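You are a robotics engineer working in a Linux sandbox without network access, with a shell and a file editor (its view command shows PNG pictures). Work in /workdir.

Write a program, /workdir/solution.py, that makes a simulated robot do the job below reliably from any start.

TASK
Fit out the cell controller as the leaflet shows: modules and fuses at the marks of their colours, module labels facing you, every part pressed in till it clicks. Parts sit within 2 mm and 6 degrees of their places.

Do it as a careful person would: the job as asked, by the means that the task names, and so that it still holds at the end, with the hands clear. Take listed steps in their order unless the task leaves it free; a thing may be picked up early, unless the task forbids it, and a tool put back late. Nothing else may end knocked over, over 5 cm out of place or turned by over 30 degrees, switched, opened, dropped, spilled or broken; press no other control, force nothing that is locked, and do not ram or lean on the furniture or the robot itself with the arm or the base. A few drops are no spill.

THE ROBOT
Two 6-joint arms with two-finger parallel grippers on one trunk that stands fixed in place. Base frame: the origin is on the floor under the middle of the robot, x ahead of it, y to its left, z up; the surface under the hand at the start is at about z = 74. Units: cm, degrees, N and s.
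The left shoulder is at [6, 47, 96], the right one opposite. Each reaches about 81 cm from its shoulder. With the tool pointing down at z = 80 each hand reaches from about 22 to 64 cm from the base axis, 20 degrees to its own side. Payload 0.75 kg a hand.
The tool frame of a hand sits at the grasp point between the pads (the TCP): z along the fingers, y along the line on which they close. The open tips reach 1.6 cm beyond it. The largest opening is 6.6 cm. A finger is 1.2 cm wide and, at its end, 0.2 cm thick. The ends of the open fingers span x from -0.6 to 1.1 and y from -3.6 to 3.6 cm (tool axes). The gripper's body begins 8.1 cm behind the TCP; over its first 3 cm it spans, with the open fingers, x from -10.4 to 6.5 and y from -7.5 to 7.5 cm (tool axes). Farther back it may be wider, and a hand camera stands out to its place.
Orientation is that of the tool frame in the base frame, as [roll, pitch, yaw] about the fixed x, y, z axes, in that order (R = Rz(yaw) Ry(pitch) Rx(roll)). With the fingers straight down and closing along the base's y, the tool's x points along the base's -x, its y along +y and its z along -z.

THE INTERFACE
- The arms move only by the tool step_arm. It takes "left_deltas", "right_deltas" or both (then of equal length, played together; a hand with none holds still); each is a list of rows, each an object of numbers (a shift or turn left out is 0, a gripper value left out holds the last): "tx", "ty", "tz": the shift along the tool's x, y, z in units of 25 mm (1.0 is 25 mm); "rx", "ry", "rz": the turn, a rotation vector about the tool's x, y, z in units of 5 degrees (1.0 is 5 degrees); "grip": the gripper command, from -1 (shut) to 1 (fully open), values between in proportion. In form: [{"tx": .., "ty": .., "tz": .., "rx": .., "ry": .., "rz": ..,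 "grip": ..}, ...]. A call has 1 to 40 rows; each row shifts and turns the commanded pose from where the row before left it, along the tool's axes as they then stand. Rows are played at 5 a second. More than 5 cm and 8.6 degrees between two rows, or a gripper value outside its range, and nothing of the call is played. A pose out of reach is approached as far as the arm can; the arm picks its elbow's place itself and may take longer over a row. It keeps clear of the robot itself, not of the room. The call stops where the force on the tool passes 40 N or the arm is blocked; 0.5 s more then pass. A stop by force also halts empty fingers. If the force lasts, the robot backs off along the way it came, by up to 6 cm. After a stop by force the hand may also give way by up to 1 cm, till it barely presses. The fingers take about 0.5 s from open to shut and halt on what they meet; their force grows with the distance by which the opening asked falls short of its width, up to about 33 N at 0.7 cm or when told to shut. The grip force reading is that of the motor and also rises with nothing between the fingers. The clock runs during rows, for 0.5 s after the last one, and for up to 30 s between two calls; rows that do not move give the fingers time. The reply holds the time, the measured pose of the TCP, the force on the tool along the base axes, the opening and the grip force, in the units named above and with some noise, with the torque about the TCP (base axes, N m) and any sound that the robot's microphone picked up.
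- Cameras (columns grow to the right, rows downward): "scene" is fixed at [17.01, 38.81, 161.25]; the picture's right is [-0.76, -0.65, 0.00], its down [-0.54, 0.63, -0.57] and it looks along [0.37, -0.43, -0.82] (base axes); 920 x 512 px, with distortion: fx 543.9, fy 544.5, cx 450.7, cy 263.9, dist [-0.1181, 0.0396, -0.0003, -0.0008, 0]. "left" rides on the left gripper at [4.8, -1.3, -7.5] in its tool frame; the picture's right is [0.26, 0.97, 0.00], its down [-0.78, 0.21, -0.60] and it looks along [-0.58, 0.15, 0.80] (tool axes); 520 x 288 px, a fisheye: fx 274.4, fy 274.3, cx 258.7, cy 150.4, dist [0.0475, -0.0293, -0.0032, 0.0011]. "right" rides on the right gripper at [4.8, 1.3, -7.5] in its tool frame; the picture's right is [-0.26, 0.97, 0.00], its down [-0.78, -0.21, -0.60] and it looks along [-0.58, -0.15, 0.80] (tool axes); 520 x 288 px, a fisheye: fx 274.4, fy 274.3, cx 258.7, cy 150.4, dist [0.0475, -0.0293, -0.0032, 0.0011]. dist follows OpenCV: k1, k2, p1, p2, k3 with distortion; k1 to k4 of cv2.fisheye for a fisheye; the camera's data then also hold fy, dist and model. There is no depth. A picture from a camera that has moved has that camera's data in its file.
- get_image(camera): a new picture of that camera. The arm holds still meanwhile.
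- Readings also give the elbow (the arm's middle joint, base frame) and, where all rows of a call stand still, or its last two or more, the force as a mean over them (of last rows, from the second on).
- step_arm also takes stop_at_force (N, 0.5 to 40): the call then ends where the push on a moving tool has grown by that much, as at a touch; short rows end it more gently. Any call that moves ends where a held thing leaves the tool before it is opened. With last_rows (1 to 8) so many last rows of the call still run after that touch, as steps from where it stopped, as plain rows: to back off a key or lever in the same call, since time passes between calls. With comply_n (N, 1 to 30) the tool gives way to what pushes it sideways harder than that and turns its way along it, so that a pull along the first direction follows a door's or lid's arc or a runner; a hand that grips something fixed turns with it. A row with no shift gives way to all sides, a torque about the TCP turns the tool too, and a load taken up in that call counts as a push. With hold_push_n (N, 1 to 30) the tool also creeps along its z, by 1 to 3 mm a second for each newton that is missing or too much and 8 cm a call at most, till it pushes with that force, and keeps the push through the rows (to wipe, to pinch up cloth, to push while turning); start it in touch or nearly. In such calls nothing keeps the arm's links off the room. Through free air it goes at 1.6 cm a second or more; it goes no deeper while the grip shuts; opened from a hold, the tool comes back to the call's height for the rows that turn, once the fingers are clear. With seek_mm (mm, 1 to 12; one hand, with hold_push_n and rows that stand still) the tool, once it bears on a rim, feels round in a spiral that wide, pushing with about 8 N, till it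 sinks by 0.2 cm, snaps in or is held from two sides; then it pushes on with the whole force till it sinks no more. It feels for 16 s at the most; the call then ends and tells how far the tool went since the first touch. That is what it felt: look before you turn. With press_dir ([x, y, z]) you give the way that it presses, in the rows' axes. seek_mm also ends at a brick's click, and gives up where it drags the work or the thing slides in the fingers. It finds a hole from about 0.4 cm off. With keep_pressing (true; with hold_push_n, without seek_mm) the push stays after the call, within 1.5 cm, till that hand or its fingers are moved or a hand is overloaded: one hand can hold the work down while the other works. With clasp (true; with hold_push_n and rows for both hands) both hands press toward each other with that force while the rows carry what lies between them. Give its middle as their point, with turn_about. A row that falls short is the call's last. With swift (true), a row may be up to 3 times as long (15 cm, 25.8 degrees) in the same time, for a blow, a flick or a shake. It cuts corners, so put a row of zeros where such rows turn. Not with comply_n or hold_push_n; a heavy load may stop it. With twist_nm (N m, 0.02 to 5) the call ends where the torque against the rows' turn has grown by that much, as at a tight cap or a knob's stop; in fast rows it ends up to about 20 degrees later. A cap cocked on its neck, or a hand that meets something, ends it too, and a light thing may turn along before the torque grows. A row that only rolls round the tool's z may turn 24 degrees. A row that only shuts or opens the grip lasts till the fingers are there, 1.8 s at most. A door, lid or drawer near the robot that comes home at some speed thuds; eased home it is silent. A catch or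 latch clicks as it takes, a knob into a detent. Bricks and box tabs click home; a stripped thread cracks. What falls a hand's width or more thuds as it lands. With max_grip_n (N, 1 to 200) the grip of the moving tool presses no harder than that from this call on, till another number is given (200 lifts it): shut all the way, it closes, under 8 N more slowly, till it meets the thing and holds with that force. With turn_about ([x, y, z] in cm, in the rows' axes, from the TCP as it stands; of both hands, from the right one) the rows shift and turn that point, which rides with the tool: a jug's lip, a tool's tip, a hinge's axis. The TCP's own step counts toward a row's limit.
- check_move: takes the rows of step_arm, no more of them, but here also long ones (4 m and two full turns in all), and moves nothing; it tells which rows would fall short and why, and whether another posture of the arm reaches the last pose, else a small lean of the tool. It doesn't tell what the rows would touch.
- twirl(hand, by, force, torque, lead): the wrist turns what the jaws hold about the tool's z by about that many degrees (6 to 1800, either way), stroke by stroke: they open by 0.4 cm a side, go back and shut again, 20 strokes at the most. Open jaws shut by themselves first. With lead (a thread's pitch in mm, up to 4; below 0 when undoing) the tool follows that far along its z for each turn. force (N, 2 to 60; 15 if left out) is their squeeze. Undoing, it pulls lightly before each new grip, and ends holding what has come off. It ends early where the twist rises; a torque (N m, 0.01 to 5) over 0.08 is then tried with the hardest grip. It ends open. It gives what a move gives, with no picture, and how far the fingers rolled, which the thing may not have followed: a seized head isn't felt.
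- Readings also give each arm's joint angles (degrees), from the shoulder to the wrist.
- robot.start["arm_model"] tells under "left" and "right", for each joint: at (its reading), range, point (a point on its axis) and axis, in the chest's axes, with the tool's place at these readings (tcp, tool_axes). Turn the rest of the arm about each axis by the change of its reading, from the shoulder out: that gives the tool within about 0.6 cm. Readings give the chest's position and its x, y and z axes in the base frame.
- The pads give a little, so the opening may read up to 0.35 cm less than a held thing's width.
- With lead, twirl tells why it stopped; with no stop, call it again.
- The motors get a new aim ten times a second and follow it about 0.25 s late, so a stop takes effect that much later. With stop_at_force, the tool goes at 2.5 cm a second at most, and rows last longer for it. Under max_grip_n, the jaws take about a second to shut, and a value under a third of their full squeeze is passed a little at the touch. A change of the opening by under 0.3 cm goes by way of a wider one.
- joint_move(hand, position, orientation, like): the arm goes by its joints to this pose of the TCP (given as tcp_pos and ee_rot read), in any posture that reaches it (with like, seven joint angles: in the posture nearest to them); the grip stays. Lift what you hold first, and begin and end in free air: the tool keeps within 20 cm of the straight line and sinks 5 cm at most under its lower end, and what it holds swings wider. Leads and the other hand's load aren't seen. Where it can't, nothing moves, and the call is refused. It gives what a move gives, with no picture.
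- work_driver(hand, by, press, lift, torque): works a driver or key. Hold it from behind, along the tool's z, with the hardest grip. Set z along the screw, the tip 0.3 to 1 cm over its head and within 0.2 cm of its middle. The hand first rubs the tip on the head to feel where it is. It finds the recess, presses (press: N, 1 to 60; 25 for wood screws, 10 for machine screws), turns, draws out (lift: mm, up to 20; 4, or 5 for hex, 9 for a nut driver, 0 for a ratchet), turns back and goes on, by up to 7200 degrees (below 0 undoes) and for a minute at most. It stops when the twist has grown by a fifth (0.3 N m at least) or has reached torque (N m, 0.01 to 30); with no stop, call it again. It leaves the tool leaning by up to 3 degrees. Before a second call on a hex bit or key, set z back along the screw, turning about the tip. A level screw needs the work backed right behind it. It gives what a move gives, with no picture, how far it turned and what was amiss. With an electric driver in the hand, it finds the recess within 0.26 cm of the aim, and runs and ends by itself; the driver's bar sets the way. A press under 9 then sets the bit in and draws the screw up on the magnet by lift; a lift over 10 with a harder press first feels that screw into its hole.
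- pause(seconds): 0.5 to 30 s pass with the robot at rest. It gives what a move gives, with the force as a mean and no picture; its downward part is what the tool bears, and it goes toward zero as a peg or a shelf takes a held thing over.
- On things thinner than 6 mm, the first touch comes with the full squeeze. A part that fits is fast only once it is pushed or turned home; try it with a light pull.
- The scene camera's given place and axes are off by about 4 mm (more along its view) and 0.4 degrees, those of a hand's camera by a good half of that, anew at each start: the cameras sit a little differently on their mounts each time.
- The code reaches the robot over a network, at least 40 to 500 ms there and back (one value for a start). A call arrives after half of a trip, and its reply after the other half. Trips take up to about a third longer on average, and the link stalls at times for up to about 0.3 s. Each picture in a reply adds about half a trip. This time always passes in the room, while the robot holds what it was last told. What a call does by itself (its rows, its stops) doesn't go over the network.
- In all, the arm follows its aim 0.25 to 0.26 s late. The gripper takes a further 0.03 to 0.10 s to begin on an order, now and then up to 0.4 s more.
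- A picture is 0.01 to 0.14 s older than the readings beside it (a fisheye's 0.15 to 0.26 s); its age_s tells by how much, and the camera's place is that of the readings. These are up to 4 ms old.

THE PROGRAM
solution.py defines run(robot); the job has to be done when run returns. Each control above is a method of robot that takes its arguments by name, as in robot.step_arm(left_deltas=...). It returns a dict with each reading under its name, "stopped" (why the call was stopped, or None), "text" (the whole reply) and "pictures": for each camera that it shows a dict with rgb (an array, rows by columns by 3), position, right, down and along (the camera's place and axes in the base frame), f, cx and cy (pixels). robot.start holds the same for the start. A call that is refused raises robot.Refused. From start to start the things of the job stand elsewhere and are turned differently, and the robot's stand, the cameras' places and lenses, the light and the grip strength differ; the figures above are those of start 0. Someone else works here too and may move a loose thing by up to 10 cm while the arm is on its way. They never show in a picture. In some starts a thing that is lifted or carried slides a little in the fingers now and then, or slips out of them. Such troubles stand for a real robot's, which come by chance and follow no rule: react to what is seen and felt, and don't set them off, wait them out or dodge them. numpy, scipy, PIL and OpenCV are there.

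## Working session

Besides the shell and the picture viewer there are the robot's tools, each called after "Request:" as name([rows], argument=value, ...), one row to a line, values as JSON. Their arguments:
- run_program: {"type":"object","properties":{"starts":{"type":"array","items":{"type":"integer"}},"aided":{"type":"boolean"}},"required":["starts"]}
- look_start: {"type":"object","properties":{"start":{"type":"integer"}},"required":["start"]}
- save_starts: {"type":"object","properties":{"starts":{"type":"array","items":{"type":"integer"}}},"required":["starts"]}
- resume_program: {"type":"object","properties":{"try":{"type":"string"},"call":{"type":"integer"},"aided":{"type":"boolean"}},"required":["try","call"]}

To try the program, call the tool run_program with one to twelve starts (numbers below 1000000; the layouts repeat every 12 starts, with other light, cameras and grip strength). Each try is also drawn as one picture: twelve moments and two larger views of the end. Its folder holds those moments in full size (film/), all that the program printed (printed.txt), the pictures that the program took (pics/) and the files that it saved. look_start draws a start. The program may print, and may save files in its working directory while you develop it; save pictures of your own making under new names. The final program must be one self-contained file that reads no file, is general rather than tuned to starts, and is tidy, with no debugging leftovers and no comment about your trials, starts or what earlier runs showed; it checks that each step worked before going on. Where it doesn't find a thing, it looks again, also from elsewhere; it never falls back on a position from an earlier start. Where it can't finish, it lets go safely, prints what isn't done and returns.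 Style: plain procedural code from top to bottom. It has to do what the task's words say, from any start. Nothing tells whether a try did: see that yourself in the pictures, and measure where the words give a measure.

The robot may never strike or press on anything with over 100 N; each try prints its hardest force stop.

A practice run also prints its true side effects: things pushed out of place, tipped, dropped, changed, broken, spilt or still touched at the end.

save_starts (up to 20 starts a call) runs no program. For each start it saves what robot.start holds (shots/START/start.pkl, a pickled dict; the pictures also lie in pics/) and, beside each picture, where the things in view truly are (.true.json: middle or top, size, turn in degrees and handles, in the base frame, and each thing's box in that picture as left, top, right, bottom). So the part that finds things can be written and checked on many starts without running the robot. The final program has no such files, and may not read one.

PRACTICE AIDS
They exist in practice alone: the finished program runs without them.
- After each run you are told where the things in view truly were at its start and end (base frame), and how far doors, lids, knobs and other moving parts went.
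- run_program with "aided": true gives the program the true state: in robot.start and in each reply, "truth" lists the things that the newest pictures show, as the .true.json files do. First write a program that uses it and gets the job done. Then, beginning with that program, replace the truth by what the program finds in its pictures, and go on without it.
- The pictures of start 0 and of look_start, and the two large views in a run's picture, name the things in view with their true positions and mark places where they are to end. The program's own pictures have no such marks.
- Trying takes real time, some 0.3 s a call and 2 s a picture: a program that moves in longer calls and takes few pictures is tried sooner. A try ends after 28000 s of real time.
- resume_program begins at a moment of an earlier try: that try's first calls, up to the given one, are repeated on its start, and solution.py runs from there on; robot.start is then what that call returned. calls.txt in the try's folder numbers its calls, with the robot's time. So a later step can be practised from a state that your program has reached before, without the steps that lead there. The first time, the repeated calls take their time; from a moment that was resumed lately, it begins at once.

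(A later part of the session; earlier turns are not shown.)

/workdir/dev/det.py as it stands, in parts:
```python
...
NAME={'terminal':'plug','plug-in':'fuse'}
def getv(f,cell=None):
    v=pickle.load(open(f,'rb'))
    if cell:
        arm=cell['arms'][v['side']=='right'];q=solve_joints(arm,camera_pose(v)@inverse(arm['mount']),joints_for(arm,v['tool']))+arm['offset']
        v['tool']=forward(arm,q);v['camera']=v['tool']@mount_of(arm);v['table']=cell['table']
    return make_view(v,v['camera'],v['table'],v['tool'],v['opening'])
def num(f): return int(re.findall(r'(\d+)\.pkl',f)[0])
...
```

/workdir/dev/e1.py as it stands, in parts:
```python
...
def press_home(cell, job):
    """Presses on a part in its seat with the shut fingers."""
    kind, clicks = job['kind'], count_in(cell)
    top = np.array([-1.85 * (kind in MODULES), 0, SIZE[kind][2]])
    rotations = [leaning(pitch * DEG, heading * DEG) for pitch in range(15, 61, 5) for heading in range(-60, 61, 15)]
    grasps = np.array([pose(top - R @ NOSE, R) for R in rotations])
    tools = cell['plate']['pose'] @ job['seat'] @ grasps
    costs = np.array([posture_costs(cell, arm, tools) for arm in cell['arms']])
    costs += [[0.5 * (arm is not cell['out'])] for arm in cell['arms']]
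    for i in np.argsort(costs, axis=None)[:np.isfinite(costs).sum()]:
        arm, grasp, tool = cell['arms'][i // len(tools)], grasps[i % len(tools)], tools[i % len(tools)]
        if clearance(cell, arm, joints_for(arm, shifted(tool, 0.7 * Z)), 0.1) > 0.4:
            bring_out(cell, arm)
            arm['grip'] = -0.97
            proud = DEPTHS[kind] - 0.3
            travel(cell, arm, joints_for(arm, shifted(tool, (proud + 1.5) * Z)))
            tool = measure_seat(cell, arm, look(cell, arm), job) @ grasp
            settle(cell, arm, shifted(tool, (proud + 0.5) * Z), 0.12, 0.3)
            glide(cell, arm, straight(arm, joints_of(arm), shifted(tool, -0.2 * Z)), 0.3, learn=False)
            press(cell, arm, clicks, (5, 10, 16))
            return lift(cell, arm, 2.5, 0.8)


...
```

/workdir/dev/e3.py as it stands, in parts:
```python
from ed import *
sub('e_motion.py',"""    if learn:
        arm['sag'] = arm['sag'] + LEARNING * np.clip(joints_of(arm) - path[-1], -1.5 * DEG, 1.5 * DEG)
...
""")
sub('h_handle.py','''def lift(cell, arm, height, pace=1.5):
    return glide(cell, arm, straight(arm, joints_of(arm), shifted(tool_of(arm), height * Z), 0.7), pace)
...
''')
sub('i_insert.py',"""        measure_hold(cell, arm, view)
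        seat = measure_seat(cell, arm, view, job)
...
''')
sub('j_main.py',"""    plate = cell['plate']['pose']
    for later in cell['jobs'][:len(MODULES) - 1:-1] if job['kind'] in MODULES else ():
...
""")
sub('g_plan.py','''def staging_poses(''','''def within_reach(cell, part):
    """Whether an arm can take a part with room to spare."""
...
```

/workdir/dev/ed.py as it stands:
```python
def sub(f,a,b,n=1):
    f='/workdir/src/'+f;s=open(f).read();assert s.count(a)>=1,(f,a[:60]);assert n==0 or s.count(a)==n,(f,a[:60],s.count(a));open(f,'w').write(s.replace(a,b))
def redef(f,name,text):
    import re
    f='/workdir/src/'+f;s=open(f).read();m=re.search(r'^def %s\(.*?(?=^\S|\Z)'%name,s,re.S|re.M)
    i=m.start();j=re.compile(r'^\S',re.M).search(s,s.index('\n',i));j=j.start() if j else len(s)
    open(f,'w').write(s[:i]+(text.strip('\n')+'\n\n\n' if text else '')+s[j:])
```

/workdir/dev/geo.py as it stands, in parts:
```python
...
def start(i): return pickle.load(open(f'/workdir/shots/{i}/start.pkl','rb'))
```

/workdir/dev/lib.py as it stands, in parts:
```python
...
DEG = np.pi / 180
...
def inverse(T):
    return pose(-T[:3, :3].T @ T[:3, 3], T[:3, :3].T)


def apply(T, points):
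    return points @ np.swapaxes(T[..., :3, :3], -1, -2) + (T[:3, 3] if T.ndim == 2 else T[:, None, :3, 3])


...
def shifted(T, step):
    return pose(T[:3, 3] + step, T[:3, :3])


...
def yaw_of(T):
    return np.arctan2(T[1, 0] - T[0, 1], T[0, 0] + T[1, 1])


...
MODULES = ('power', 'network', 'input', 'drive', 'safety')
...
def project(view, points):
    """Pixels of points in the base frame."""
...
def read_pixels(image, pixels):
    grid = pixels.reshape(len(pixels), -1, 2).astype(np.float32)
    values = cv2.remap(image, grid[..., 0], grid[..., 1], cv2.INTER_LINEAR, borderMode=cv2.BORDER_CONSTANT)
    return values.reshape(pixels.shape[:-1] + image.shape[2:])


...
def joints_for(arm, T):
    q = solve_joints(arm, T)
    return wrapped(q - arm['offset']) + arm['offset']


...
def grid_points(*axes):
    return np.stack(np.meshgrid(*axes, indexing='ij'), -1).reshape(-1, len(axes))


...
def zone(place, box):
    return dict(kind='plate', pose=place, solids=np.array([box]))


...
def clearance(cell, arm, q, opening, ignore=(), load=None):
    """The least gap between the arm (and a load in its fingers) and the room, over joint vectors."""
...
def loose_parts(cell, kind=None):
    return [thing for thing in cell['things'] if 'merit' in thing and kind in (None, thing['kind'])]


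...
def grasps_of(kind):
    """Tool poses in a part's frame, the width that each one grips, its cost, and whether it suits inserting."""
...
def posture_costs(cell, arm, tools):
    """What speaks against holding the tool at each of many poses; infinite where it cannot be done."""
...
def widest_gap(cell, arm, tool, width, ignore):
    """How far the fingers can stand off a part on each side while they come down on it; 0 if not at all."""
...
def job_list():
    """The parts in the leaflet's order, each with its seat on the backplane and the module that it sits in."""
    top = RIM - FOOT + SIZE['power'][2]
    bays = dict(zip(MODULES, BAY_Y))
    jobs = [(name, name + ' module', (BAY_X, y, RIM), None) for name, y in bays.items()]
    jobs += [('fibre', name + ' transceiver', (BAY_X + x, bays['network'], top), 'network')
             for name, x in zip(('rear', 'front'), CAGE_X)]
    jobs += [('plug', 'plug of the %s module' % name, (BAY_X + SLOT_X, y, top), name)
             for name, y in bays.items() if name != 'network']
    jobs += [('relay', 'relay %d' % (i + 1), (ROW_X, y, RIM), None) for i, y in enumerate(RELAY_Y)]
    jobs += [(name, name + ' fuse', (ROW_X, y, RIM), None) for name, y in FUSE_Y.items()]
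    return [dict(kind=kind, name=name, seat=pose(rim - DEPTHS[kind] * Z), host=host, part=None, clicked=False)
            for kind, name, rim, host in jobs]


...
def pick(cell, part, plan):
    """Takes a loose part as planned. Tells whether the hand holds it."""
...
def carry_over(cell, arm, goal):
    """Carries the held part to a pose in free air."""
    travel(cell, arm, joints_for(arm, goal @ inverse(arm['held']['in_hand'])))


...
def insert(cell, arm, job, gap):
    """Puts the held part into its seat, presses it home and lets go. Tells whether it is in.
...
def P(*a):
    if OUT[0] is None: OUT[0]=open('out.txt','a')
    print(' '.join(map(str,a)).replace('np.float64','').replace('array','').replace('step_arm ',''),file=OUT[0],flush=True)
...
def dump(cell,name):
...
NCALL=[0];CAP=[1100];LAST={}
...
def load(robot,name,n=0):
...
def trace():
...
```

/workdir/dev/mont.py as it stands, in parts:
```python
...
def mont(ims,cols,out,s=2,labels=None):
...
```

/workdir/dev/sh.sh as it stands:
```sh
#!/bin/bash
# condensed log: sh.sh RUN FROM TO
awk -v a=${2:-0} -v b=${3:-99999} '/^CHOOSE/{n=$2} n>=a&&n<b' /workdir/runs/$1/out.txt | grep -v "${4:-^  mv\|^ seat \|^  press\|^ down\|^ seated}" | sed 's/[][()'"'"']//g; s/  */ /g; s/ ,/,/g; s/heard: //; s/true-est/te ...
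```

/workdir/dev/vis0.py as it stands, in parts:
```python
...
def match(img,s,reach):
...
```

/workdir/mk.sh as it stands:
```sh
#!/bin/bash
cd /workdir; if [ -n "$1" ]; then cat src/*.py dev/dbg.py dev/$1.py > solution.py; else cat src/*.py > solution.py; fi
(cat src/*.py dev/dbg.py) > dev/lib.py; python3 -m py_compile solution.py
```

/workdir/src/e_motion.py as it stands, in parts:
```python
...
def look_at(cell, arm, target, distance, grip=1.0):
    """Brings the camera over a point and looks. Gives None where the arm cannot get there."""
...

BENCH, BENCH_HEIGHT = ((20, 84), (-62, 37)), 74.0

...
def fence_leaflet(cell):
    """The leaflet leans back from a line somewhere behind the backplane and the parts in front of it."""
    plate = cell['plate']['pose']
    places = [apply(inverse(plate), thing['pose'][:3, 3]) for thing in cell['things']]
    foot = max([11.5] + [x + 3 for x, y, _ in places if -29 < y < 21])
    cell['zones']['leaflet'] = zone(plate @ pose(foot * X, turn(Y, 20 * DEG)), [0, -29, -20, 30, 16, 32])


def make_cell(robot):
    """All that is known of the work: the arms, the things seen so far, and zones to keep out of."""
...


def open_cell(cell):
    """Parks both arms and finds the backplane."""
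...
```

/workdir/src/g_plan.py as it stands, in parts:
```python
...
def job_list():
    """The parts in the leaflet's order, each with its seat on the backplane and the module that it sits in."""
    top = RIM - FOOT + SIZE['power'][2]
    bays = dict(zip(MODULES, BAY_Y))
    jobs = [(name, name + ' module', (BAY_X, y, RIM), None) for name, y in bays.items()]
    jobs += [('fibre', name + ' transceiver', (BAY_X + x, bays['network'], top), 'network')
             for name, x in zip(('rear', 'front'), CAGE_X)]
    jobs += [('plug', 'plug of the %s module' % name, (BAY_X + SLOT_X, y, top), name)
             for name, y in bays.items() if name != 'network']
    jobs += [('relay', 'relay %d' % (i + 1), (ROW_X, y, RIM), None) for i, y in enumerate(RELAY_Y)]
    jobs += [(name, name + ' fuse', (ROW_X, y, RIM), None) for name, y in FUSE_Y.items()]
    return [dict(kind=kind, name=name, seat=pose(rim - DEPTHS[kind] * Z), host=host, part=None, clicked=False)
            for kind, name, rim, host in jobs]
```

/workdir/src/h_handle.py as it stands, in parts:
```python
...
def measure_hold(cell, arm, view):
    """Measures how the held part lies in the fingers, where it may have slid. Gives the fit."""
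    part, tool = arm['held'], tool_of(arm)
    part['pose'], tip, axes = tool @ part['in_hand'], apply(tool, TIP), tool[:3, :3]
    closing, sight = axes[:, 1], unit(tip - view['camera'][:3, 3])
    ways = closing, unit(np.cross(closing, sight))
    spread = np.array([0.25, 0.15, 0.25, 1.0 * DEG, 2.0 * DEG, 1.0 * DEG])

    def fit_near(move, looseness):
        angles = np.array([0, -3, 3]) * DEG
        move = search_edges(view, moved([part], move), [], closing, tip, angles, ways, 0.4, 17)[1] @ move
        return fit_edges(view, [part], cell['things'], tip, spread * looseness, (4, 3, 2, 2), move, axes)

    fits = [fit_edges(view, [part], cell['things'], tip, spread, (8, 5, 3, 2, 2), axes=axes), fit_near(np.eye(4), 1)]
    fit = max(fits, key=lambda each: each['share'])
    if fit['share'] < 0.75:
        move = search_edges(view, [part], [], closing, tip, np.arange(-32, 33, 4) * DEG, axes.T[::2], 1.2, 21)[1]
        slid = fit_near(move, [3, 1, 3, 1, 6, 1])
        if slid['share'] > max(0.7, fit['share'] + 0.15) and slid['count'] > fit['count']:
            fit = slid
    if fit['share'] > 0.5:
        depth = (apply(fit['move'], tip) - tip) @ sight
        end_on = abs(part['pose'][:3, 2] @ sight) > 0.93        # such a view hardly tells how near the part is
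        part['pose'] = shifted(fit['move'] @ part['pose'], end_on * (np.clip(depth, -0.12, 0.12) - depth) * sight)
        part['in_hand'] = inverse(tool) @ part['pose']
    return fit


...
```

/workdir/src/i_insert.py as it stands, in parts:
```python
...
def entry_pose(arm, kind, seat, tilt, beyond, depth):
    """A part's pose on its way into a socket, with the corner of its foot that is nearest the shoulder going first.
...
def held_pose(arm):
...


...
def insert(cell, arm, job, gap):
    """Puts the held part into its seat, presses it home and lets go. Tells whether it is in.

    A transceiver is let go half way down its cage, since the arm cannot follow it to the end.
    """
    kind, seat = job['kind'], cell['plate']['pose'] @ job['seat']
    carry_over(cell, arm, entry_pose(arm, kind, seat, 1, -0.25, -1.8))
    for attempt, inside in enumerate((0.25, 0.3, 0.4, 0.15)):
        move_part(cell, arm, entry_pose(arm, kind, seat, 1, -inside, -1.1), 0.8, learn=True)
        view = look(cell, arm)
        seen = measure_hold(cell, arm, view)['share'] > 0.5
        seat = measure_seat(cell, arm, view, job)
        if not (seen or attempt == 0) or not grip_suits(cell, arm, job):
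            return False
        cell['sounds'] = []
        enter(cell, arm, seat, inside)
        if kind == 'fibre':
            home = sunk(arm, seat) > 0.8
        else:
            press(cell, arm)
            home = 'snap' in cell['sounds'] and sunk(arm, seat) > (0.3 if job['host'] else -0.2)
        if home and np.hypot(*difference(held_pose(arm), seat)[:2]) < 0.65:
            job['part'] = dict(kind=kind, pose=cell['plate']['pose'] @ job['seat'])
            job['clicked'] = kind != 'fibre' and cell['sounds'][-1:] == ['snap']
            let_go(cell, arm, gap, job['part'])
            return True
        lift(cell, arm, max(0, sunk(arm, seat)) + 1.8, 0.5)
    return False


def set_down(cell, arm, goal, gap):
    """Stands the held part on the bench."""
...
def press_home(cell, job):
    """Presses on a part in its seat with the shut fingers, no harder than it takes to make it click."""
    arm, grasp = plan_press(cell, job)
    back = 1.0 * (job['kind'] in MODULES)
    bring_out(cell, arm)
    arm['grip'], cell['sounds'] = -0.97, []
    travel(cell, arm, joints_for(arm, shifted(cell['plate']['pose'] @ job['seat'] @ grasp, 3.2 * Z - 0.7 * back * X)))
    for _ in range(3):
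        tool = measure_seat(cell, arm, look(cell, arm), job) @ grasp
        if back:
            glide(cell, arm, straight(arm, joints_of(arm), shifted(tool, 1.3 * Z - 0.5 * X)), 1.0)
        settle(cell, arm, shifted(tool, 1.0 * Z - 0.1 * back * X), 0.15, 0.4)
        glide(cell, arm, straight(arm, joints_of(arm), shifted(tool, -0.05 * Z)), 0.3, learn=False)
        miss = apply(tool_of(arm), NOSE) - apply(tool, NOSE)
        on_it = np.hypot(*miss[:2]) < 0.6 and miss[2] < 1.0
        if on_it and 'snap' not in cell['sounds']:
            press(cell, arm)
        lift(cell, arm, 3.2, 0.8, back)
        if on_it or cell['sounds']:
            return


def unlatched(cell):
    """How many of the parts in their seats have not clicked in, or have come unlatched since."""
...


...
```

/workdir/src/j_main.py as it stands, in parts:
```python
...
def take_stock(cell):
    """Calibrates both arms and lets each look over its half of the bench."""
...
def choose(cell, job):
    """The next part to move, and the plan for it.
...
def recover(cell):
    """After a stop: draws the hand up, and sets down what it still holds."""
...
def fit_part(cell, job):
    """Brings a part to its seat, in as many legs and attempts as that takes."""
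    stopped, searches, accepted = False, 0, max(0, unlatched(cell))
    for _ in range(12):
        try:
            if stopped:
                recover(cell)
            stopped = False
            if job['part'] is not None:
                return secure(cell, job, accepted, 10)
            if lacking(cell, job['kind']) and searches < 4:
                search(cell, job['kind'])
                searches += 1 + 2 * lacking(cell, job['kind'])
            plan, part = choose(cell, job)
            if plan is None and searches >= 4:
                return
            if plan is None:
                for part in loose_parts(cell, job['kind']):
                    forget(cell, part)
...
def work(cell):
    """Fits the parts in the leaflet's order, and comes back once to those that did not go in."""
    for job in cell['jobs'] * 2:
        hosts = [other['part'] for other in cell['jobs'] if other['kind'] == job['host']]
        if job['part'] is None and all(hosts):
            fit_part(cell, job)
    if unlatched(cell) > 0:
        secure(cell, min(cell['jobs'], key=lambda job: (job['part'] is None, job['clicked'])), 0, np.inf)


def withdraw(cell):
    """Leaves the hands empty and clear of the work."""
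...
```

```bash
cd /workdir/dev; python3 - <<'E'
from ed import *
sub('h_handle.py',"slid['share'] > max(0.7, fit['share'] + 0.15)","slid['share'] > max(0.8, fit['share'] + 0.15)")
E
W=150 ./sh.sh 023_start17 0 999 "^zz" | grep -B22 -A4 UNSUITED; for s in 13 17; do grep -h "RESULT\|REPRESS" ../runs/023_start$s/out.txt | sed "s/[][']//g; s/REPRESS [0-9]*/ +/; s/RESULT/\n/; s/ module//; s/plug of the/p./; s/True//" | tr '\n' ';' | sed 's/;;/\n/g'; echo; done
```

```text
 seat 372 0.27 0.42 -0.09 0.39 -0.05 -0.02
 mv 373 aim -2.5 -2.4 5. at -3.2 0.1 6.2 rot 8.9 -4.6 -0.1 F -5.7 -3.5 0.9
 mv 374 aim -2.5 -2.4 5. at -2.7 -4.3 6.1 rot 8.9 -5. 0.3 F -4.1 -2.8 1. 
 mv 375 aim -2.5 -2.4 5. at -3.9 -1.7 4.9 rot 9.2 -4.8 -0.4 F -2.7 -1.7 0.3
 mv 376 aim -2.5 -2.5 -4.5 at -2.8 -3.3 -1.7 rot 9. -5. 0.2 F -1. -0.9 6.9
 mv 377 aim 1.5 1.4 -7.5 at -0.6 -0.4 -3.3 rot 7.8 -4.8 0.1 F 1.7 1.4 1.2
 # 378 pop
 mv 378 aim 3.5 3.4 -8.5 at 2. 2.2 -5.5 rot 6.7 -3.8 0.1 F -4.4 -2.9 1.8
 mv 379 aim 1.8 1.7 -8.5 at 0.9 0.4 -5.5 rot 0.2 -0.5 0.2 F -5.1 -3.4 1.9
 mv 380 aim -0.5 -0.6 -9. at -0.9 -1.8 -5.4 rot 0.4 -0.5 0.1 F -6.4 -4.3 1.7
 # 381 snap
 press 381 0.67 0.67 0.24 0.11 0.02 -0.05 q1 59.8
 seated 0.67 0.67 0.24 0.11 0.02 -0.05
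RESULT plug of the safety module True pop, snap 1
 seat 386 -0.53 -1.71 -2.39 -0.3 0.15 -0.26
 # 389 snap
REPRESS 390 safety module snap 0
CHOOSE 390 913.2 14:30 relay 1 0.2 right, True, 40, 2.71, 1., 1., 0., 0., 2.6, 54.14, -39.14, 73.88, 50.98, 2.82, 75.31, 3.3
 spot 393 True 54.11 -39.02 73.92 -13.2 0.0
 pick 397 True 2.68 -0. -0.14 2.46
 hold 400 0.84 81 0.33 -1.22 -1.57 -2.16 -0.13 -0.51 te 1.49 5.48 2.13 tilt 11/10
 seat 400 -0.96 -0.4 0.15 0.41 -0.13 -0.06
 UNSUITED
RESULT relay 1 False snap 0
 hold 402 0.82 80 0.09 -0.8 0.53 -0.87 0.07 -0.1 te 1.97 4.92 1.56 tilt 3/1
 down 407 34.37 -15.04 73.71
CHOOSE 407 951.4 14:30 relay 1 0.3 right, True, 40, 2.71, 1., 1., 0., 0., 2.6, 43.72, -18.94, 73.72, 50.98, 2.82, 75.31, 3.3
; power  snap 0
 network  snap, pop 1; + power snap 0
 input  snap 0
 drive  snap 0
 safety  snap 0
 rear transceiver  pop 2; + rear transceiver snap 1; + network snap 0
 front transceiver  pop 2; + front transceiver snap 1; + network snap 0
 p. power  pop, snap 1; + power  1; + network pop, snap 1; + network pop 2; + network snap 1; + rear transceiver pop 2; + network snap 1; + front transceiver pop 2; + network snap 1; + rear transceiver pop 2; + network snap 1; + front transceiver pop 2; + network snap 1; + power snap 0
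 p. input  pop, snap 1; + input snap 0
 p. drive  pop, snap 1; + drive snap 0
 p. safety  snap, pop, snap 1; + safety snap 0
 relay 1  snap 0
 relay 2  snap 0
 relay 3  snap 0
 red fuse  snap 0
 blue fuse  snap 0;
; power  snap 0
 input  snap 0
 drive  snap 0
 safety  snap 0
 p. power  pop, snap 1; + power snap 0
 p. input  pop, snap 1; + input snap 0
 p. drive  pop, snap 1; + drive snap 0
 p. safety  pop, snap 1; + safety snap 0
 relay 1 False snap 0
 relay 1  pop, snap 1; + relay 1  1; + power pop, snap 1; + power pop, snap 1; + power  1; + p. power pop 2; + power snap 1; + p. power pop 2; + power snap 1; + relay 1  1; + p. power pop 2; + power snap 1
 relay 2  snap 1
 relay 3  snap 1
 red fuse  snap 1
 blue fuse  snap 1; + power  1; + p. power  1; + power  1; + relay 1  1; + relay 2  1; + input snap 0;
```

```bash
cd /workdir/dev; cat > /tmp/a.py <<'E'
import sys;sys.path.insert(0,'/workdir/dev')
from det import *
def why(cell,part,top=6):
    grasps,widths,_,_=grasps_of(part['kind']);tools=part['pose']@grasps;o=[]
    for arm in cell['arms']:
        c=posture_costs(cell,arm,tools);I=np.argsort(c)[:np.isfinite(c).sum()]
        G=[(c[i],widest_gap(cell,arm,tools[i],widths[i],[part]),i) for i in I]
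        print(arm['side'],'finite',len(I),'with gap',[(round(float(a),1),float(g),round(np.arccos(-tools[i,2,2])/DEG),float(widths[i])) for a,g,i in G if g][:top])
for run,n,k in(('023_start22',85,'red'),('023_start22',572,'red'),('023_start20',213,'drive'),('023_start20',321,'fibre')):
    cell=pickle.load(open(f'/workdir/runs/{run}/cell{n}.pkl','rb'));plate=cell['plate']['pose']
    print(run,n,'leaflet foot',apply(inverse(plate),cell['zones']['leaflet']['pose'][:3,3]))
    for part in loose_parts(cell,k):
        print(part['pose'][:3,3],part['pose'][2,:3],round(yaw_of(part['pose'])/DEG))
        c=cell
        if n==85: c=dict(cell,things=[],zones=dict(cell['zones'],modules=zone(plate,[0,-11.8,0,7.3,11.8,10])))
        why(c,part)
E
python3 /tmp/a.py
```

```text
023_start22 85 leaflet foot [15.17  0.    0.  ]
[ 67.76 -18.68  74.21] [0. 0. 1.] -2
left finite 0 with gap []
right finite 9 with gap []
[ 66.62 -16.58  74.03] [-0. -0.  1.] -2
left finite 0 with gap []
right finite 9 with gap []
023_start22 572 leaflet foot [14.13  0.    0.  ]
[ 66.7  -16.52  74.02] [0. 0. 1.] 1
left finite 0 with gap []
right finite 9 with gap []
023_start20 213 leaflet foot [27.05  0.    0.  ]
[28.21  4.01 76.46] [ 1.  0. -0.] -60
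left finite 23 with gap [(0.0, 1.0, 0, 2.98), (0.0, 1.0, 0, 2.98), (0.0, 1.0, 0, 2.98), (0.1, 0.3, 15, 2.98), (0.1, 1.0, 15, 2.98), (0.1, 1.0, 15, 2.98)]
right finite 41 with gap [(0.4, 1.0, 0, 2.98), (0.6, 1.0, 0, 2.98), (0.7, 1.0, 0, 2.98), (0.8, 1.0, 0, 2.98), (0.8, 1.0, 15, 2.98), (0.8, 1.0, 15, 2.98)]
023_start20 321 leaflet foot [27.05  0.    0.  ]
[67.34 16.01 74.39] [ 0. -0.  1.] 2
left finite 12 with gap []
right finite 0 with gap []
[66.64 17.16 74.19] [ 0. -0.  1.] 2
left finite 12 with gap []
right finite 0 with gap []
```

```bash
cd /workdir/dev; python3 - <<'E'
from ed import *
sub('e_motion.py',"((20, 84), (-62, 37))","((20, 77), (-62, 37))")
sub('e_motion.py','''for thing in cell['things']]
    foot = max([11.5] + [x + 3 for x, y, _ in places if -29 < y < 21])''','''for thing in cell['things'] if thing.get('quality', 0) > 0.7]
    foot = max([11.5] + [x + 3 for x, y, _ in places if -29 < y < 21 and x < 17])''')
redef('i_insert.py','secure','''
def suspect(cell, job, own):
    """Spreads the doubt that a pop raises over the part that was worked on (`own`) and those round it.

    A push on a plug or a transceiver unlatches its module, and a touch may unlatch a neighbour.
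    """
    for other in cell['jobs']:
        away = np.linalg.norm((other['seat'] - job['seat'])[:2, 3])
        if other is job:
            other['doubt'] += own
        elif other['kind'] == job['host']:
            other['doubt'] += 10
        elif other['part']:
            other['doubt'] += (1 if other['kind'] in MODULES else 0.15) / (1 + (away / 5) ** 2)


def secure(cell, accepted, presses):
    """Presses the most doubtful part, again and again, till only `accepted` parts are unlatched."""
    fitted = [job for job in cell['jobs'] if job['part']]
    for _ in range(presses):
        if unlatched(cell) <= accepted or not fitted:
            break
        job = max(fitted, key=lambda each: each['doubt'])
        cell['sounds'] = []
        job['doubt'] *= 0.25
        press_home(cell, job)
        if cell['sounds']:
            job['doubt'] *= 0.02
        if cell['sounds'].count('pop') > cell['sounds'].count('snap') or job['host'] and 'pop' in cell['sounds']:
            suspect(cell, job, 0 if job['host'] else 3)
    for job in fitted if unlatched(cell) <= 0 else ():
        job['doubt'] = 0.0
''')
sub('i_insert.py',"arm['grip'], cell['sounds'] = -0.97, []","arm['grip'] = -0.97")
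sub('i_insert.py','''            job['clicked'] = kind != 'fibre' and cell['sounds'][-1:] == ['snap']
''','''            job['doubt'] = 30.0 if kind == 'fibre' else 0.0
''')
sub('g_plan.py',"clicked=False","doubt=0.0")
sub('j_main.py','''                return secure(cell, job, accepted, 10)
''','''                suspect(cell, job, 0.4 if job['kind'] in MODULES else 0.1)
                return secure(cell, accepted, 10)
''')
sub('j_main.py','''    if unlatched(cell) > 0:
        secure(cell, min(cell['jobs'], key=lambda job: (job['part'] is None, job['clicked'])), 0, np.inf)
''','''    secure(cell, 0, 40)
''')
E
cat > dr.py <<'E'
trace()
import random
FUSE=[None]
play0=play
def play(cell,arm,commands):
    if FUSE[0] is not None and arm['held']:
        if len(commands)>=FUSE[0]:
            n=FUSE[0];FUSE[0]=None
            if n>0: play0(cell,arm,commands[:n])
            P('DROP',NCALL[0],arm['held']['kind'],held_pose(arm)[:3,3])
            arm['grip']=min(1,arm['held']['width']/3.3-1+.35)
            try: play0(cell,arm,[arm['command']]*3)
            except RuntimeError: pass
            arm['opening']=0
            raise RuntimeError('test drop')
        FUSE[0]-=len(commands)
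    play0(cell,arm,commands)
def drop_now(cell,arm):
    FUSE[0]=0;play(cell,arm,[arm['command']])
def run(robot):
    cell=make_cell(robot);open_cell(cell);take_stock(cell)
    seed=int(abs(robot.start['left_tcp_pos'][0]*1000+robot.start['right_tcp_pos'][1]*100));random.seed(seed)
    flow=int(seed%2);P('FLOW',flow)
    keep=set(MODULES) if flow==0 else set(random.sample(MODULES,2))
    for job in cell['jobs']:
        if job['kind'] in keep: fit_part(cell,job);continue
        if flow and job['kind'] not in MODULES+('relay','red','blue'): continue
        try:
            for _ in range(5):
                plan,part=choose(cell,job)
                if not plan: break
                if not pick(cell,part,plan): continue
                arm=plan['arm']
                if not plan['final']: set_down(cell,arm,plan['goal'],plan['gaps'][1]);continue
                seat=cell['plate']['pose']@job['seat']
                goal=entry_pose(arm,job['kind'],seat,1,-.25,-1.8)
                if random.random()<.5:
                    goal=shifted(goal,np.array([-random.uniform(0,9),random.uniform(-3,3),0]));goal[2,3]=max(goal[2,3],cell['table']+random.uniform(4,7))
                    if clearance(cell,arm,joints_for(arm,goal@inverse(part['in_hand'])),part['width'],load=part)<.3: goal[2,3]=cell['table']+11
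                carry_over(cell,arm,goal);drop_now(cell,arm)
        except RuntimeError as e:
            P('ERR',e);recover(cell);near=cell['last_place']*[1,1,0]+(cell['table']+3)*Z;arm=cell['out'];n0=NCALL[0]
            for step in(-1*X,7*Y-6*X,-7*Y-6*X): look_at(cell,arm,near+step,26)
            P('VIEWS',n0,NCALL[0],job['kind'],near)
    withdraw(cell)
E
cd ..; ./mk.sh dr
```

```text
(no output)
```

Request:
run_program(starts=[24,25,26,27,28,29,30,34], aided=true)

```text
start 24: the program ran to its end; ended at 1094 s after 512 calls; force stops 0; side effects: none; picture: runs/024_start24/film.png
truly, at the start (base frame, cm): power module middle [43.0, 12.4, 77.0], turned -120.0 degrees; terminal plug middle [41.1, -21.5, 75.3], turned -103.0 degrees; network module middle [42.2, 18.7, 77.0], turned -74.0 degrees; input module middle [42.5, 25.5, 77.0], turned -64.0 degrees; terminal plug middle [42.3, -26.0, 75.3], turned -67.0 degrees; drive module middle [52.2, 10.9, 77.0], turned -57.0 degrees; terminal plug middle [46.6, -31.1, 75.3], turned -103.0 degrees; safety module middle [57.9, 18.6, 77.0], turned -106.0 degrees; terminal plug middle [40.4, -36.9, 75.3], turned -53.0 degrees; fibre transceiver middle [66.2, 22.0, 77.0], turned -89.0 degrees; fibre transceiver middle [66.3, 18.0, 77.0], turned -89.0 degrees; relay middle [44.9, -12.9, 76.0], turned -91.0 degrees; relay middle [56.3, -25.5, 76.0], turned -62.0 degrees; relay middle [59.4, -35.6, 76.0], turned -95.0 degrees; plug-in fuse middle [68.8, -22.5, 75.3], turned -101.0 degrees; plug-in fuse middle [53.8, -36.5, 75.3], turned -104.0 degrees
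truly, at the end (base frame, cm): power module middle [58.9, 3.2, 78.4], turned -90.0 degrees; terminal plug middle [59.3, -4.0, 82.1], turned 90.0 degrees; network module middle [58.9, -1.4, 78.4], turned -90.0 degrees; input module middle [58.9, -6.0, 78.4], turned -90.0 degrees; terminal plug middle [59.3, -15.2, 82.0], turned -90.0 degrees; drive module middle [58.9, -10.6, 78.4], turned -90.0 degrees; terminal plug middle [59.8, 3.6, 82.7], turned -87.0 degrees; safety module middle [58.9, -15.2, 78.4], turned -90.0 degrees; terminal plug middle [43.9, -15.4, 74.9], turned -159.0 degrees; fibre transceiver middle [51.6, 0.9, 75.1], turned -2.0 degrees; fibre transceiver middle [44.7, 0.8, 74.7], turned 73.0 degrees; relay middle [40.1, 6.9, 75.1], turned -72.0 degrees; relay middle [51.4, -6.4, 78.1], turned -98.0 degrees; relay middle [51.1, 3.3, 78.3], turned -94.0 degrees; plug-in fuse middle [54.2, -10.6, 76.9], turned -90.0 degrees; plug-in fuse middle [53.2, -18.6, 75.7], turned 89.0 degrees

start 25: the program ran to its end; ended at 1152 s after 486 calls; force stops 0; side effects: none; picture: runs/024_start25/film.png
truly, at the start (base frame, cm): power module middle [37.5, 5.6, 77.0], turned -103.0 degrees; terminal plug middle [44.5, -19.7, 75.3], turned -77.0 degrees; network module middle [43.7, 18.5, 77.0], turned -118.0 degrees; input module middle [50.8, 26.0, 77.0], turned -108.0 degrees; terminal plug middle [59.2, -21.6, 75.3], turned -103.0 degrees; drive module middle [48.7, 10.3, 77.0], turned -74.0 degrees; terminal plug middle [42.2, -33.4, 75.3], turned -84.0 degrees; safety module middle [59.5, 20.5, 77.0], turned -84.0 degrees; terminal plug middle [53.2, -43.2, 75.3], turned -81.0 degrees; fibre transceiver middle [67.5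, 20.2, 77.0], turned -74.0 degrees; fibre transceiver middle [68.6, 16.3, 77.0], turned -74.0 degrees; relay middle [44.7, -14.4, 76.0], turned -58.0 degrees; relay middle [58.9, -28.7, 76.0], turned -95.0 degrees; relay middle [43.8, -29.2, 76.0], turned -101.0 degrees; plug-in fuse middle [64.9, -25.9, 75.3], turned -93.0 degrees; plug-in fuse middle [59.6, -34.0, 75.3], turned -105.0 degrees
truly, at the end (base frame, cm): power module middle [58.9, 3.2, 78.4], turned -90.0 degrees; terminal plug middle [58.0, 16.2, 74.9], turned 14.0 degrees; network module middle [58.9, -1.4, 78.4], turned -90.0 degrees; input module middle [58.9, -6.0, 78.4], turned -90.0 degrees; terminal plug middle [54.4, -12.5, 76.4], turned -172.0 degrees; drive module middle [58.9, -10.6, 78.4], turned -90.0 degrees; terminal plug middle [58.6, -12.8, 82.0], turned -85.0 degrees; safety module middle [58.9, -15.2, 78.5], turned -90.0 degrees; terminal plug middle [59.7, -6.5, 82.7], turned -85.0 degrees; fibre transceiver middle [57.8, -1.3, 82.0], turned -97.0 degrees; fibre transceiver middle [54.3, -8.1, 75.0], turned -173.0 degrees; relay middle [45.6, 12.5, 75.4], turned -106.0 degrees; relay middle [50.3, 2.6, 77.6], turned -160.0 degrees; relay middle [42.6, -6.6, 75.1], turned 109.0 degrees; plug-in fuse middle [50.3, -13.2, 75.7], turned -90.0 degrees; plug-in fuse middle [56.3, -26.7, 74.7], turned -150.0 degrees

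start 26: the program ran to its end; ended at 1026 s after 471 calls; force stops 0; side effects: none; picture: runs/024_start26/film.png
truly, at the start (base frame, cm): power module middle [44.3, 2.0, 77.0], turned -78.0 degrees; terminal plug middle [55.8, -24.3, 75.3], turned -87.0 degrees; network module middle [50.1, 19.7, 77.0], turned -85.0 degrees; input module middle [52.4, 25.6, 77.0], turned -103.0 degrees; terminal plug middle [40.4, -29.9, 75.3], turned -92.0 degrees; drive module middle [49.6, 10.0, 77.0], turned -113.0 degrees; terminal plug middle [54.8, -39.3, 75.3], turned -75.0 degrees; safety module middle [60.8, 12.5, 77.0], turned -83.0 degrees; terminal plug middle [40.7, -37.0, 75.3], turned -61.0 degrees; fibre transceiver middle [69.7, 21.1, 77.0], turned -86.0 degrees; fibre transceiver middle [70.0, 17.1, 77.0], turned -86.0 degrees; relay middle [45.3, -10.5, 76.0], turned -112.0 degrees; relay middle [44.9, -19.6, 76.0], turned -110.0 degrees; relay middle [61.0, -39.6, 76.0], turned -69.0 degrees; plug-in fuse middle [49.5, -27.8, 75.3], turned -105.0 degrees; plug-in fuse middle [63.4, -23.0, 75.3], turned -99.0 degrees
truly, at the end (base frame, cm): power module middle [58.9, 3.2, 78.4], turned -90.0 degrees; terminal plug middle [57.6, -12.9, 81.8], turned -90.0 degrees; network module middle [58.9, -1.4, 78.4], turned -90.0 degrees; input module middle [58.9, -6.0, 78.4], turned -90.0 degrees; terminal plug middle [37.8, 0.3, 74.9], turned -104.0 degrees; drive module middle [58.9, -10.6, 78.4], turned -90.0 degrees; terminal plug middle [59.3, -15.2, 82.0], turned -90.0 degrees; safety module middle [58.9, -15.2, 78.4], turned -90.0 degrees; terminal plug middle [60.4, 3.6, 82.7], turned -114.0 degrees; fibre transceiver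 middle [53.2, -0.3, 76.6], turned -94.0 degrees; fibre transceiver middle [52.6, -4.0, 75.1], turned -11.0 degrees; relay middle [53.0, 14.1, 75.1], turned 9.0 degrees; relay middle [38.9, -6.2, 75.1], turned 14.0 degrees; relay middle [39.8, -3.3, 76.4], turned -108.0 degrees; plug-in fuse middle [54.2, -12.7, 75.9], turned -7.0 degrees; plug-in fuse middle [50.6, -24.5, 74.7], turned 24.0 degrees

start 27: the program ran to its end; ended at 973 s after 507 calls; force stops 0; side effects: none; picture: runs/024_start27/film.png
truly, at the start (base frame, cm): power module middle [43.0, 8.5, 77.0], turned -122.0 degrees; terminal plug middle [40.5, -22.1, 75.3], turned -52.0 degrees; network module middle [43.0, 18.5, 77.0], turned -107.0 degrees; input module middle [60.5, 28.1, 77.0], turned -88.0 degrees; terminal plug middle [40.0, -15.5, 75.3], turned -126.0 degrees; drive module middle [53.4, 10.4, 77.0], turned -126.0 degrees; terminal plug middle [39.2, -31.5, 75.3], turned -76.0 degrees; safety module middle [64.5, 10.9, 77.0], turned -81.0 degrees; terminal plug middle [52.4, -38.2, 75.3], turned -72.0 degrees; fibre transceiver middle [72.2, 22.0, 77.0], turned -98.0 degrees; fibre transceiver middle [71.6, 18.0, 77.0], turned -98.0 degrees; relay middle [65.5, -12.7, 76.0], turned -84.0 degrees; relay middle [54.4, -27.4, 76.0], turned -76.0 degrees; relay middle [56.6, -33.0, 76.0], turned -83.0 degrees; plug-in fuse middle [59.7, -22.1, 75.3], turned -71.0 degrees; plug-in fuse middle [52.4, -21.7, 75.3], turned -91.0 degrees
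truly, at the end (base frame, cm): power module middle [58.9, 3.2, 78.4], turned -90.0 degrees; terminal plug middle [59.3, 1.2, 82.1], turned 90.0 degrees; network module middle [58.9, -1.4, 78.4], turned -90.0 degrees; input module middle [58.9, -6.0, 78.4], turned -90.0 degrees; terminal plug middle [58.5, -6.1, 82.6], turned -107.0 degrees; drive module middle [58.9, -10.6, 78.4], turned -90.0 degrees; terminal plug middle [49.2, -8.7, 75.7], turned -97.0 degrees; safety module middle [58.9, -15.2, 78.4], turned -90.0 degrees; terminal plug middle [59.3, -15.6, 82.3], turned -90.0 degrees; fibre transceiver middle [60.6, -3.5, 82.1], turned 92.0 degrees; fibre transceiver middle [44.8, -5.7, 74.7], turned 89.0 degrees; relay middle [44.0, 15.6, 76.0], turned 55.0 degrees; relay middle [51.3, -2.7, 77.3], turned -89.0 degrees; relay middle [42.7, -1.3, 75.4], turned -135.0 degrees; plug-in fuse middle [39.3, -14.0, 75.3], turned -37.0 degrees; plug-in fuse middle [42.1, -13.1, 74.7], turned -83.0 degrees

start 28: the program ran to its end; ended at 696 s after 335 calls; force stops 0; side effects: none; picture: runs/024_start28/film.png
truly, at the start (base frame, cm): power module middle [42.1, 14.3, 77.0], turned -82.0 degrees; terminal plug middle [42.6, -21.2, 75.3], turned -81.0 degrees; network module middle [49.1, 23.8, 77.0], turned -74.0 degrees; input module middle [38.9, 24.3, 77.0], turned -60.0 degrees; terminal plug middle [46.9, -26.8, 75.3], turned -73.0 degrees; drive module middle [50.7, 14.0, 77.0], turned -79.0 degrees; terminal plug middle [45.3, -32.5, 75.3], turned -110.0 degrees; safety module middle [63.1, 14.4, 77.0], turned -90.0 degrees; terminal plug middle [44.4, -40.2, 75.3], turned -117.0 degrees; fibre transceiver middle [65.9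, 23.7, 77.0], turned -90.0 degrees; fibre transceiver middle [65.9, 19.7, 77.0], turned -90.0 degrees; relay middle [54.6, -22.2, 76.0], turned -57.0 degrees; relay middle [57.3, -28.9, 76.0], turned -87.0 degrees; relay middle [54.5, -37.2, 76.0], turned -114.0 degrees; plug-in fuse middle [63.5, -21.7, 75.3], turned -117.0 degrees; plug-in fuse middle [52.0, -28.7, 75.3], turned -113.0 degrees
truly, at the end (base frame, cm): power module middle [58.9, 3.2, 78.4], turned -89.0 degrees; terminal plug middle [42.6, -21.2, 75.3], turned -81.0 degrees; network module middle [58.8, -0.8, 78.9], turned -90.0 degrees; input module middle [61.4, -5.4, 79.3], turned -43.0 degrees; terminal plug middle [46.9, -26.8, 75.3], turned -73.0 degrees; drive module middle [59.0, -10.3, 79.1], turned -107.0 degrees; terminal plug middle [45.3, -32.5, 75.3], turned -110.0 degrees; safety module middle [58.9, -15.2, 78.4], turned -90.0 degrees; terminal plug middle [44.4, -40.2, 75.3], turned -117.0 degrees; fibre transceiver middle [65.9, 23.7, 77.0], turned -90.0 degrees; fibre transceiver middle [65.9, 19.7, 77.0], turned -90.0 degrees; relay middle [50.9, -6.0, 77.9], turned -90.0 degrees; relay middle [37.5, -1.5, 75.1], turned -48.0 degrees; relay middle [46.0, 11.0, 75.4], turned -169.0 degrees; plug-in fuse middle [53.7, -8.6, 75.7], turned -69.0 degrees; plug-in fuse middle [54.2, -15.4, 76.9], turned -90.0 degrees

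start 29: the program ran to its end; ended at 1088 s after 503 calls; force stops 0; side effects: none; picture: runs/024_start29/film.png
truly, at the start (base frame, cm): power module middle [48.3, 12.5, 77.0], turned -106.0 degrees; terminal plug middle [49.3, -24.0, 75.3], turned -96.0 degrees; network module middle [39.6, 10.4, 77.0], turned -87.0 degrees; input module middle [48.7, 28.6, 77.0], turned -72.0 degrees; terminal plug middle [35.3, -26.1, 75.3], turned -110.0 degrees; drive module middle [55.9, 11.6, 77.0], turned -91.0 degrees; terminal plug middle [51.3, -29.6, 75.3], turned -58.0 degrees; safety module middle [58.3, 24.1, 77.0], turned -64.0 degrees; terminal plug middle [59.9, -37.0, 75.3], turned -67.0 degrees; fibre transceiver middle [66.5, 18.4, 77.0], turned -64.0 degrees; fibre transceiver middle [68.3, 14.8, 77.0], turned -64.0 degrees; relay middle [54.8, -22.8, 76.0], turned -122.0 degrees; relay middle [43.9, -18.3, 76.0], turned -99.0 degrees; relay middle [54.5, -38.5, 76.0], turned -103.0 degrees; plug-in fuse middle [57.3, -29.4, 75.3], turned -82.0 degrees; plug-in fuse middle [64.4, -29.0, 75.3], turned -79.0 degrees
truly, at the end (base frame, cm): power module middle [53.9, -2.4, 77.7], turned -99.0 degrees; terminal plug middle [49.3, -24.0, 75.3], turned -96.0 degrees; network module middle [69.0, -8.2, 77.0], turned -164.0 degrees; input module middle [58.9, -6.0, 78.4], turned -90.0 degrees; terminal plug middle [35.3, -26.1, 75.3], turned -110.0 degrees; drive module middle [61.0, -10.0, 79.2], turned -88.0 degrees; terminal plug middle [51.3, -29.6, 75.3], turned -58.0 degrees; safety module middle [58.9, -15.2, 78.4], turned -89.0 degrees; terminal plug middle [59.9, -37.0, 75.3], turned -67.0 degrees; fibre transceiver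 middle [66.5, 18.4, 77.0], turned -64.0 degrees; fibre transceiver middle [68.3, 14.8, 77.0], turned -64.0 degrees; relay middle [32.6, -3.0, 75.1], turned 27.0 degrees; relay middle [38.2, 5.9, 75.1], turned 34.0 degrees; relay middle [49.6, -8.1, 77.4], turned -17.0 degrees; plug-in fuse middle [39.3, -7.5, 75.3], turned -145.0 degrees; plug-in fuse middle [38.0, -10.3, 74.7], turned -165.0 degrees

start 30: the program ran to its end; ended at 1133 s after 508 calls; force stops 0; side effects: none; picture: runs/024_start30/film.png
truly, at the start (base frame, cm): power module middle [36.6, 6.2, 77.0], turned -80.0 degrees; terminal plug middle [41.3, -14.4, 75.3], turned -85.0 degrees; network module middle [53.8, 22.0, 77.0], turned -112.0 degrees; input module middle [41.2, 18.7, 77.0], turned -54.0 degrees; terminal plug middle [42.6, -27.5, 75.3], turned -97.0 degrees; drive module middle [47.3, 11.7, 77.0], turned -106.0 degrees; terminal plug middle [58.3, -29.0, 75.3], turned -78.0 degrees; safety module middle [58.3, 11.6, 77.0], turned -82.0 degrees; terminal plug middle [57.3, -38.3, 75.3], turned -104.0 degrees; fibre transceiver middle [68.3, 22.9, 77.0], turned -75.0 degrees; fibre transceiver middle [69.4, 19.0, 77.0], turned -75.0 degrees; relay middle [66.4, -17.8, 76.0], turned -73.0 degrees; relay middle [55.3, -21.3, 76.0], turned -66.0 degrees; relay middle [63.1, -38.9, 76.0], turned -72.0 degrees; plug-in fuse middle [61.0, -23.3, 75.3], turned -112.0 degrees; plug-in fuse middle [65.1, -33.5, 75.3], turned -99.0 degrees
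truly, at the end (base frame, cm): power module middle [58.9, 3.2, 78.4], turned -90.0 degrees; terminal plug middle [59.3, -5.6, 82.3], turned -90.0 degrees; network module middle [58.9, -1.4, 78.4], turned -90.0 degrees; input module middle [58.9, -6.0, 78.4], turned -90.0 degrees; terminal plug middle [59.2, -10.9, 82.5], turned -78.0 degrees; drive module middle [58.9, -10.6, 78.4], turned -89.0 degrees; terminal plug middle [59.2, -14.4, 82.7], turned -90.0 degrees; safety module middle [58.9, -15.2, 78.4], turned -89.0 degrees; terminal plug middle [52.6, -0.3, 77.1], turned -132.0 degrees; fibre transceiver middle [57.1, -2.2, 82.0], turned -103.0 degrees; fibre transceiver middle [54.4, -1.7, 75.1], turned -83.0 degrees; relay middle [42.5, 3.7, 75.4], turned -70.0 degrees; relay middle [45.6, -7.7, 75.3], turned 0.0 degrees; relay middle [44.9, 0.9, 75.1], turned 108.0 degrees; plug-in fuse middle [54.1, -11.0, 75.7], turned -178.0 degrees; plug-in fuse middle [47.6, -10.4, 75.7], turned 155.0 degrees
drive module: the right arm was stopped: stopped in row 8 (right hand): the held thing left the tool; the commanded pose is now the measured one

start 34: the program ran to its end; ended at 692 s after 312 calls; force stops 0; side effects: none; picture: runs/024_start34/film.png
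truly, at the start (base frame, cm): power module middle [39.6, 5.4, 77.0], turned -65.0 degrees; terminal plug middle [55.2, -29.4, 75.3], turned -76.0 degrees; network module middle [47.8, 20.5, 77.0], turned -77.0 degrees; input module middle [40.1, 20.6, 77.0], turned -93.0 degrees; terminal plug middle [41.5, -23.7, 75.3], turned -71.0 degrees; drive module middle [47.4, 10.5, 77.0], turned -79.0 degrees; terminal plug middle [39.4, -32.5, 75.3], turned -91.0 degrees; safety module middle [61.7, 13.6, 77.0], turned -123.0 degrees; terminal plug middle [45.0, -37.0, 75.3], turned -77.0 degrees; fibre transceiver middle [68.7, 24.5, 77.0], turned -91.0 degrees; fibre transceiver middle [68.7, 20.5, 77.0], turned -91.0 degrees; relay middle [45.0, -17.3, 76.0], turned -123.0 degrees; relay middle [58.8, -23.8, 76.0], turned -102.0 degrees; relay middle [58.8, -35.0, 76.0], turned -110.0 degrees; plug-in fuse middle [66.4, -16.9, 75.3], turned -92.0 degrees; plug-in fuse middle [64.9, -26.8, 75.3], turned -122.0 degrees
truly, at the end (base frame, cm): power module middle [58.9, 3.2, 78.4], turned -90.0 degrees; terminal plug middle [55.1, -33.1, 74.9], turned -90.0 degrees; network module middle [68.1, -1.4, 76.8], turned -78.0 degrees; input module middle [67.2, -10.4, 75.5], turned -82.0 degrees; terminal plug middle [41.5, -23.7, 75.3], turned -71.0 degrees; drive module middle [58.9, -10.6, 78.4], turned -90.0 degrees; terminal plug middle [39.4, -32.5, 75.3], turned -91.0 degrees; safety module middle [57.8, -20.7, 76.4], turned 85.0 degrees; terminal plug middle [45.0, -37.0, 75.3], turned -77.0 degrees; fibre transceiver middle [68.7, 24.5, 77.0], turned -91.0 degrees; fibre transceiver middle [68.7, 20.5, 77.0], turned -91.0 degrees; relay middle [51.4, 1.1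, 77.3], turned -112.0 degrees; relay middle [58.3, -26.8, 75.1], turned 81.0 degrees; relay middle [41.9, -2.8, 75.1], turned 71.0 degrees; plug-in fuse middle [54.2, -10.4, 77.1], turned -91.0 degrees; plug-in fuse middle [54.3, -15.2, 76.7], turned -90.0 degrees
```

```bash
cd /workdir; for d in runs/024_*; do echo "== $d $(grep -h FLOW $d/out.txt) $(grep -c DROP $d/out.txt) drops; presses $(grep -c REPRESS $d/out.txt)"; grep -h "SEARCH\|pick.*False" $d/out.txt | cut -c1-40 | tr '\n' '|'; echo; done
cd dev; cat > drops.py <<'E'
from det import *
def cases(prefix='024'):
    out=[]
    for d in sorted(glob.glob(f'/workdir/runs/{prefix}_*')):
        run=d.split('/')[-1];L=open(d+'/out.txt').read().split('\n');prev=[]
        for l in L:
            m=re.match(r'VIEWS (\d+) (\d+) (\w+) \[(.*)\]',l)
            if m:
                n0,n1,k=int(m[1]),int(m[2]),m[3];near=np.array(m[4].split(),float)
                fs=[f for f in sorted(glob.glob(d+'/v*.pkl'),key=num) if n0<num(f)<=n1]
                old=[f for f in sorted(glob.glob(d+'/v*.pkl'),key=num) if num(f)<=n0]
                seen=[t['centre'] for f in old for t in pickle.load(open(f,'rb'))['truth'] or []]
                T=[t for f in fs for t in pickle.load(open(f,'rb'))['truth'] or [] if NAME.get(t['name'].split()[0],t['name'].split()[0])==('fuse' if k in('red','blue') else k) and min(np.linalg.norm(np.array(seen)-t['centre'],axis=1))>.5]
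                stop=max((f for f in glob.glob(d+'/stop*.pkl') if num(f)<=n0),key=num)
                t=min(T,key=lambda t:np.linalg.norm((t['centre']-near)[:2])) if T else None
                out.append(dict(run=run,kind=k,near=near,views=fs,cell=stop,truth=t))
    return out
if __name__=='__main__':
    C=cases();pickle.dump(C,open('drops.pkl','wb'));from mont import mont;ims=[];lab=[]
    for i,c in enumerate(C):
        if not c['truth']: print(i,c['run'],c['kind'],'not in view');continue
        best=None
        for f in c['views']:
            v=getv(f);p=np.array(c['truth']['centre']);px=project(v,p+grid_points([-1,1],[-1,1],[0]));o=read_pixels(v['open'],px).mean();u=px.mean(0)
            sc=o-np.linalg.norm(u-[260,120])/1000
            if best is None or sc>best[0]: best=sc,v,u
        h=60 if c['kind'] in MODULES else 40
        ims.append(cv2.resize(cv2.getRectSubPix(np.ascontiguousarray(best[1]['rgb'][:,:,::-1]),(2*h,2*h),tuple(map(float,best[2]))),(130,130),interpolation=cv2.INTER_CUBIC));lab.append(f"{i} {c['kind'][:3]} t{c['truth']['tilt']}")
    mont(ims,12,'/workdir/v/a.png',1,lab);print(len(C))
E
rm -f ../v/a.png; python3 drops.py
```

```text
== runs/024_start24 FLOW 0 11 drops; presses 4

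== runs/024_start25 FLOW 0 11 drops; presses 0
 pick 315 False 4.76 False|
== runs/024_start26 FLOW 0 11 drops; presses 1

== runs/024_start27 FLOW 0 11 drops; presses 1
 pick 207 False 5.95 False|SEARCH 209 drive 0 False [(([53.62, 10.5|
== runs/024_start28 FLOW 1 8 drops; presses 0

== runs/024_start29 FLOW 1 8 drops; presses 1
SEARCH 209 input 120 True [(([48.58, 28.|SEARCH 309 input 105 True [(([34.28, -3.| pick 447 False 5.08 False| pick 449 False 5.08 False|
== runs/024_start30 FLOW 0 11 drops; presses 0
SEARCH 220 drive 4 False [(([42.39, 12.2|
== runs/024_start34 FLOW 1 7 drops; presses 0
 pick 278 False 5.09 False|
78
```

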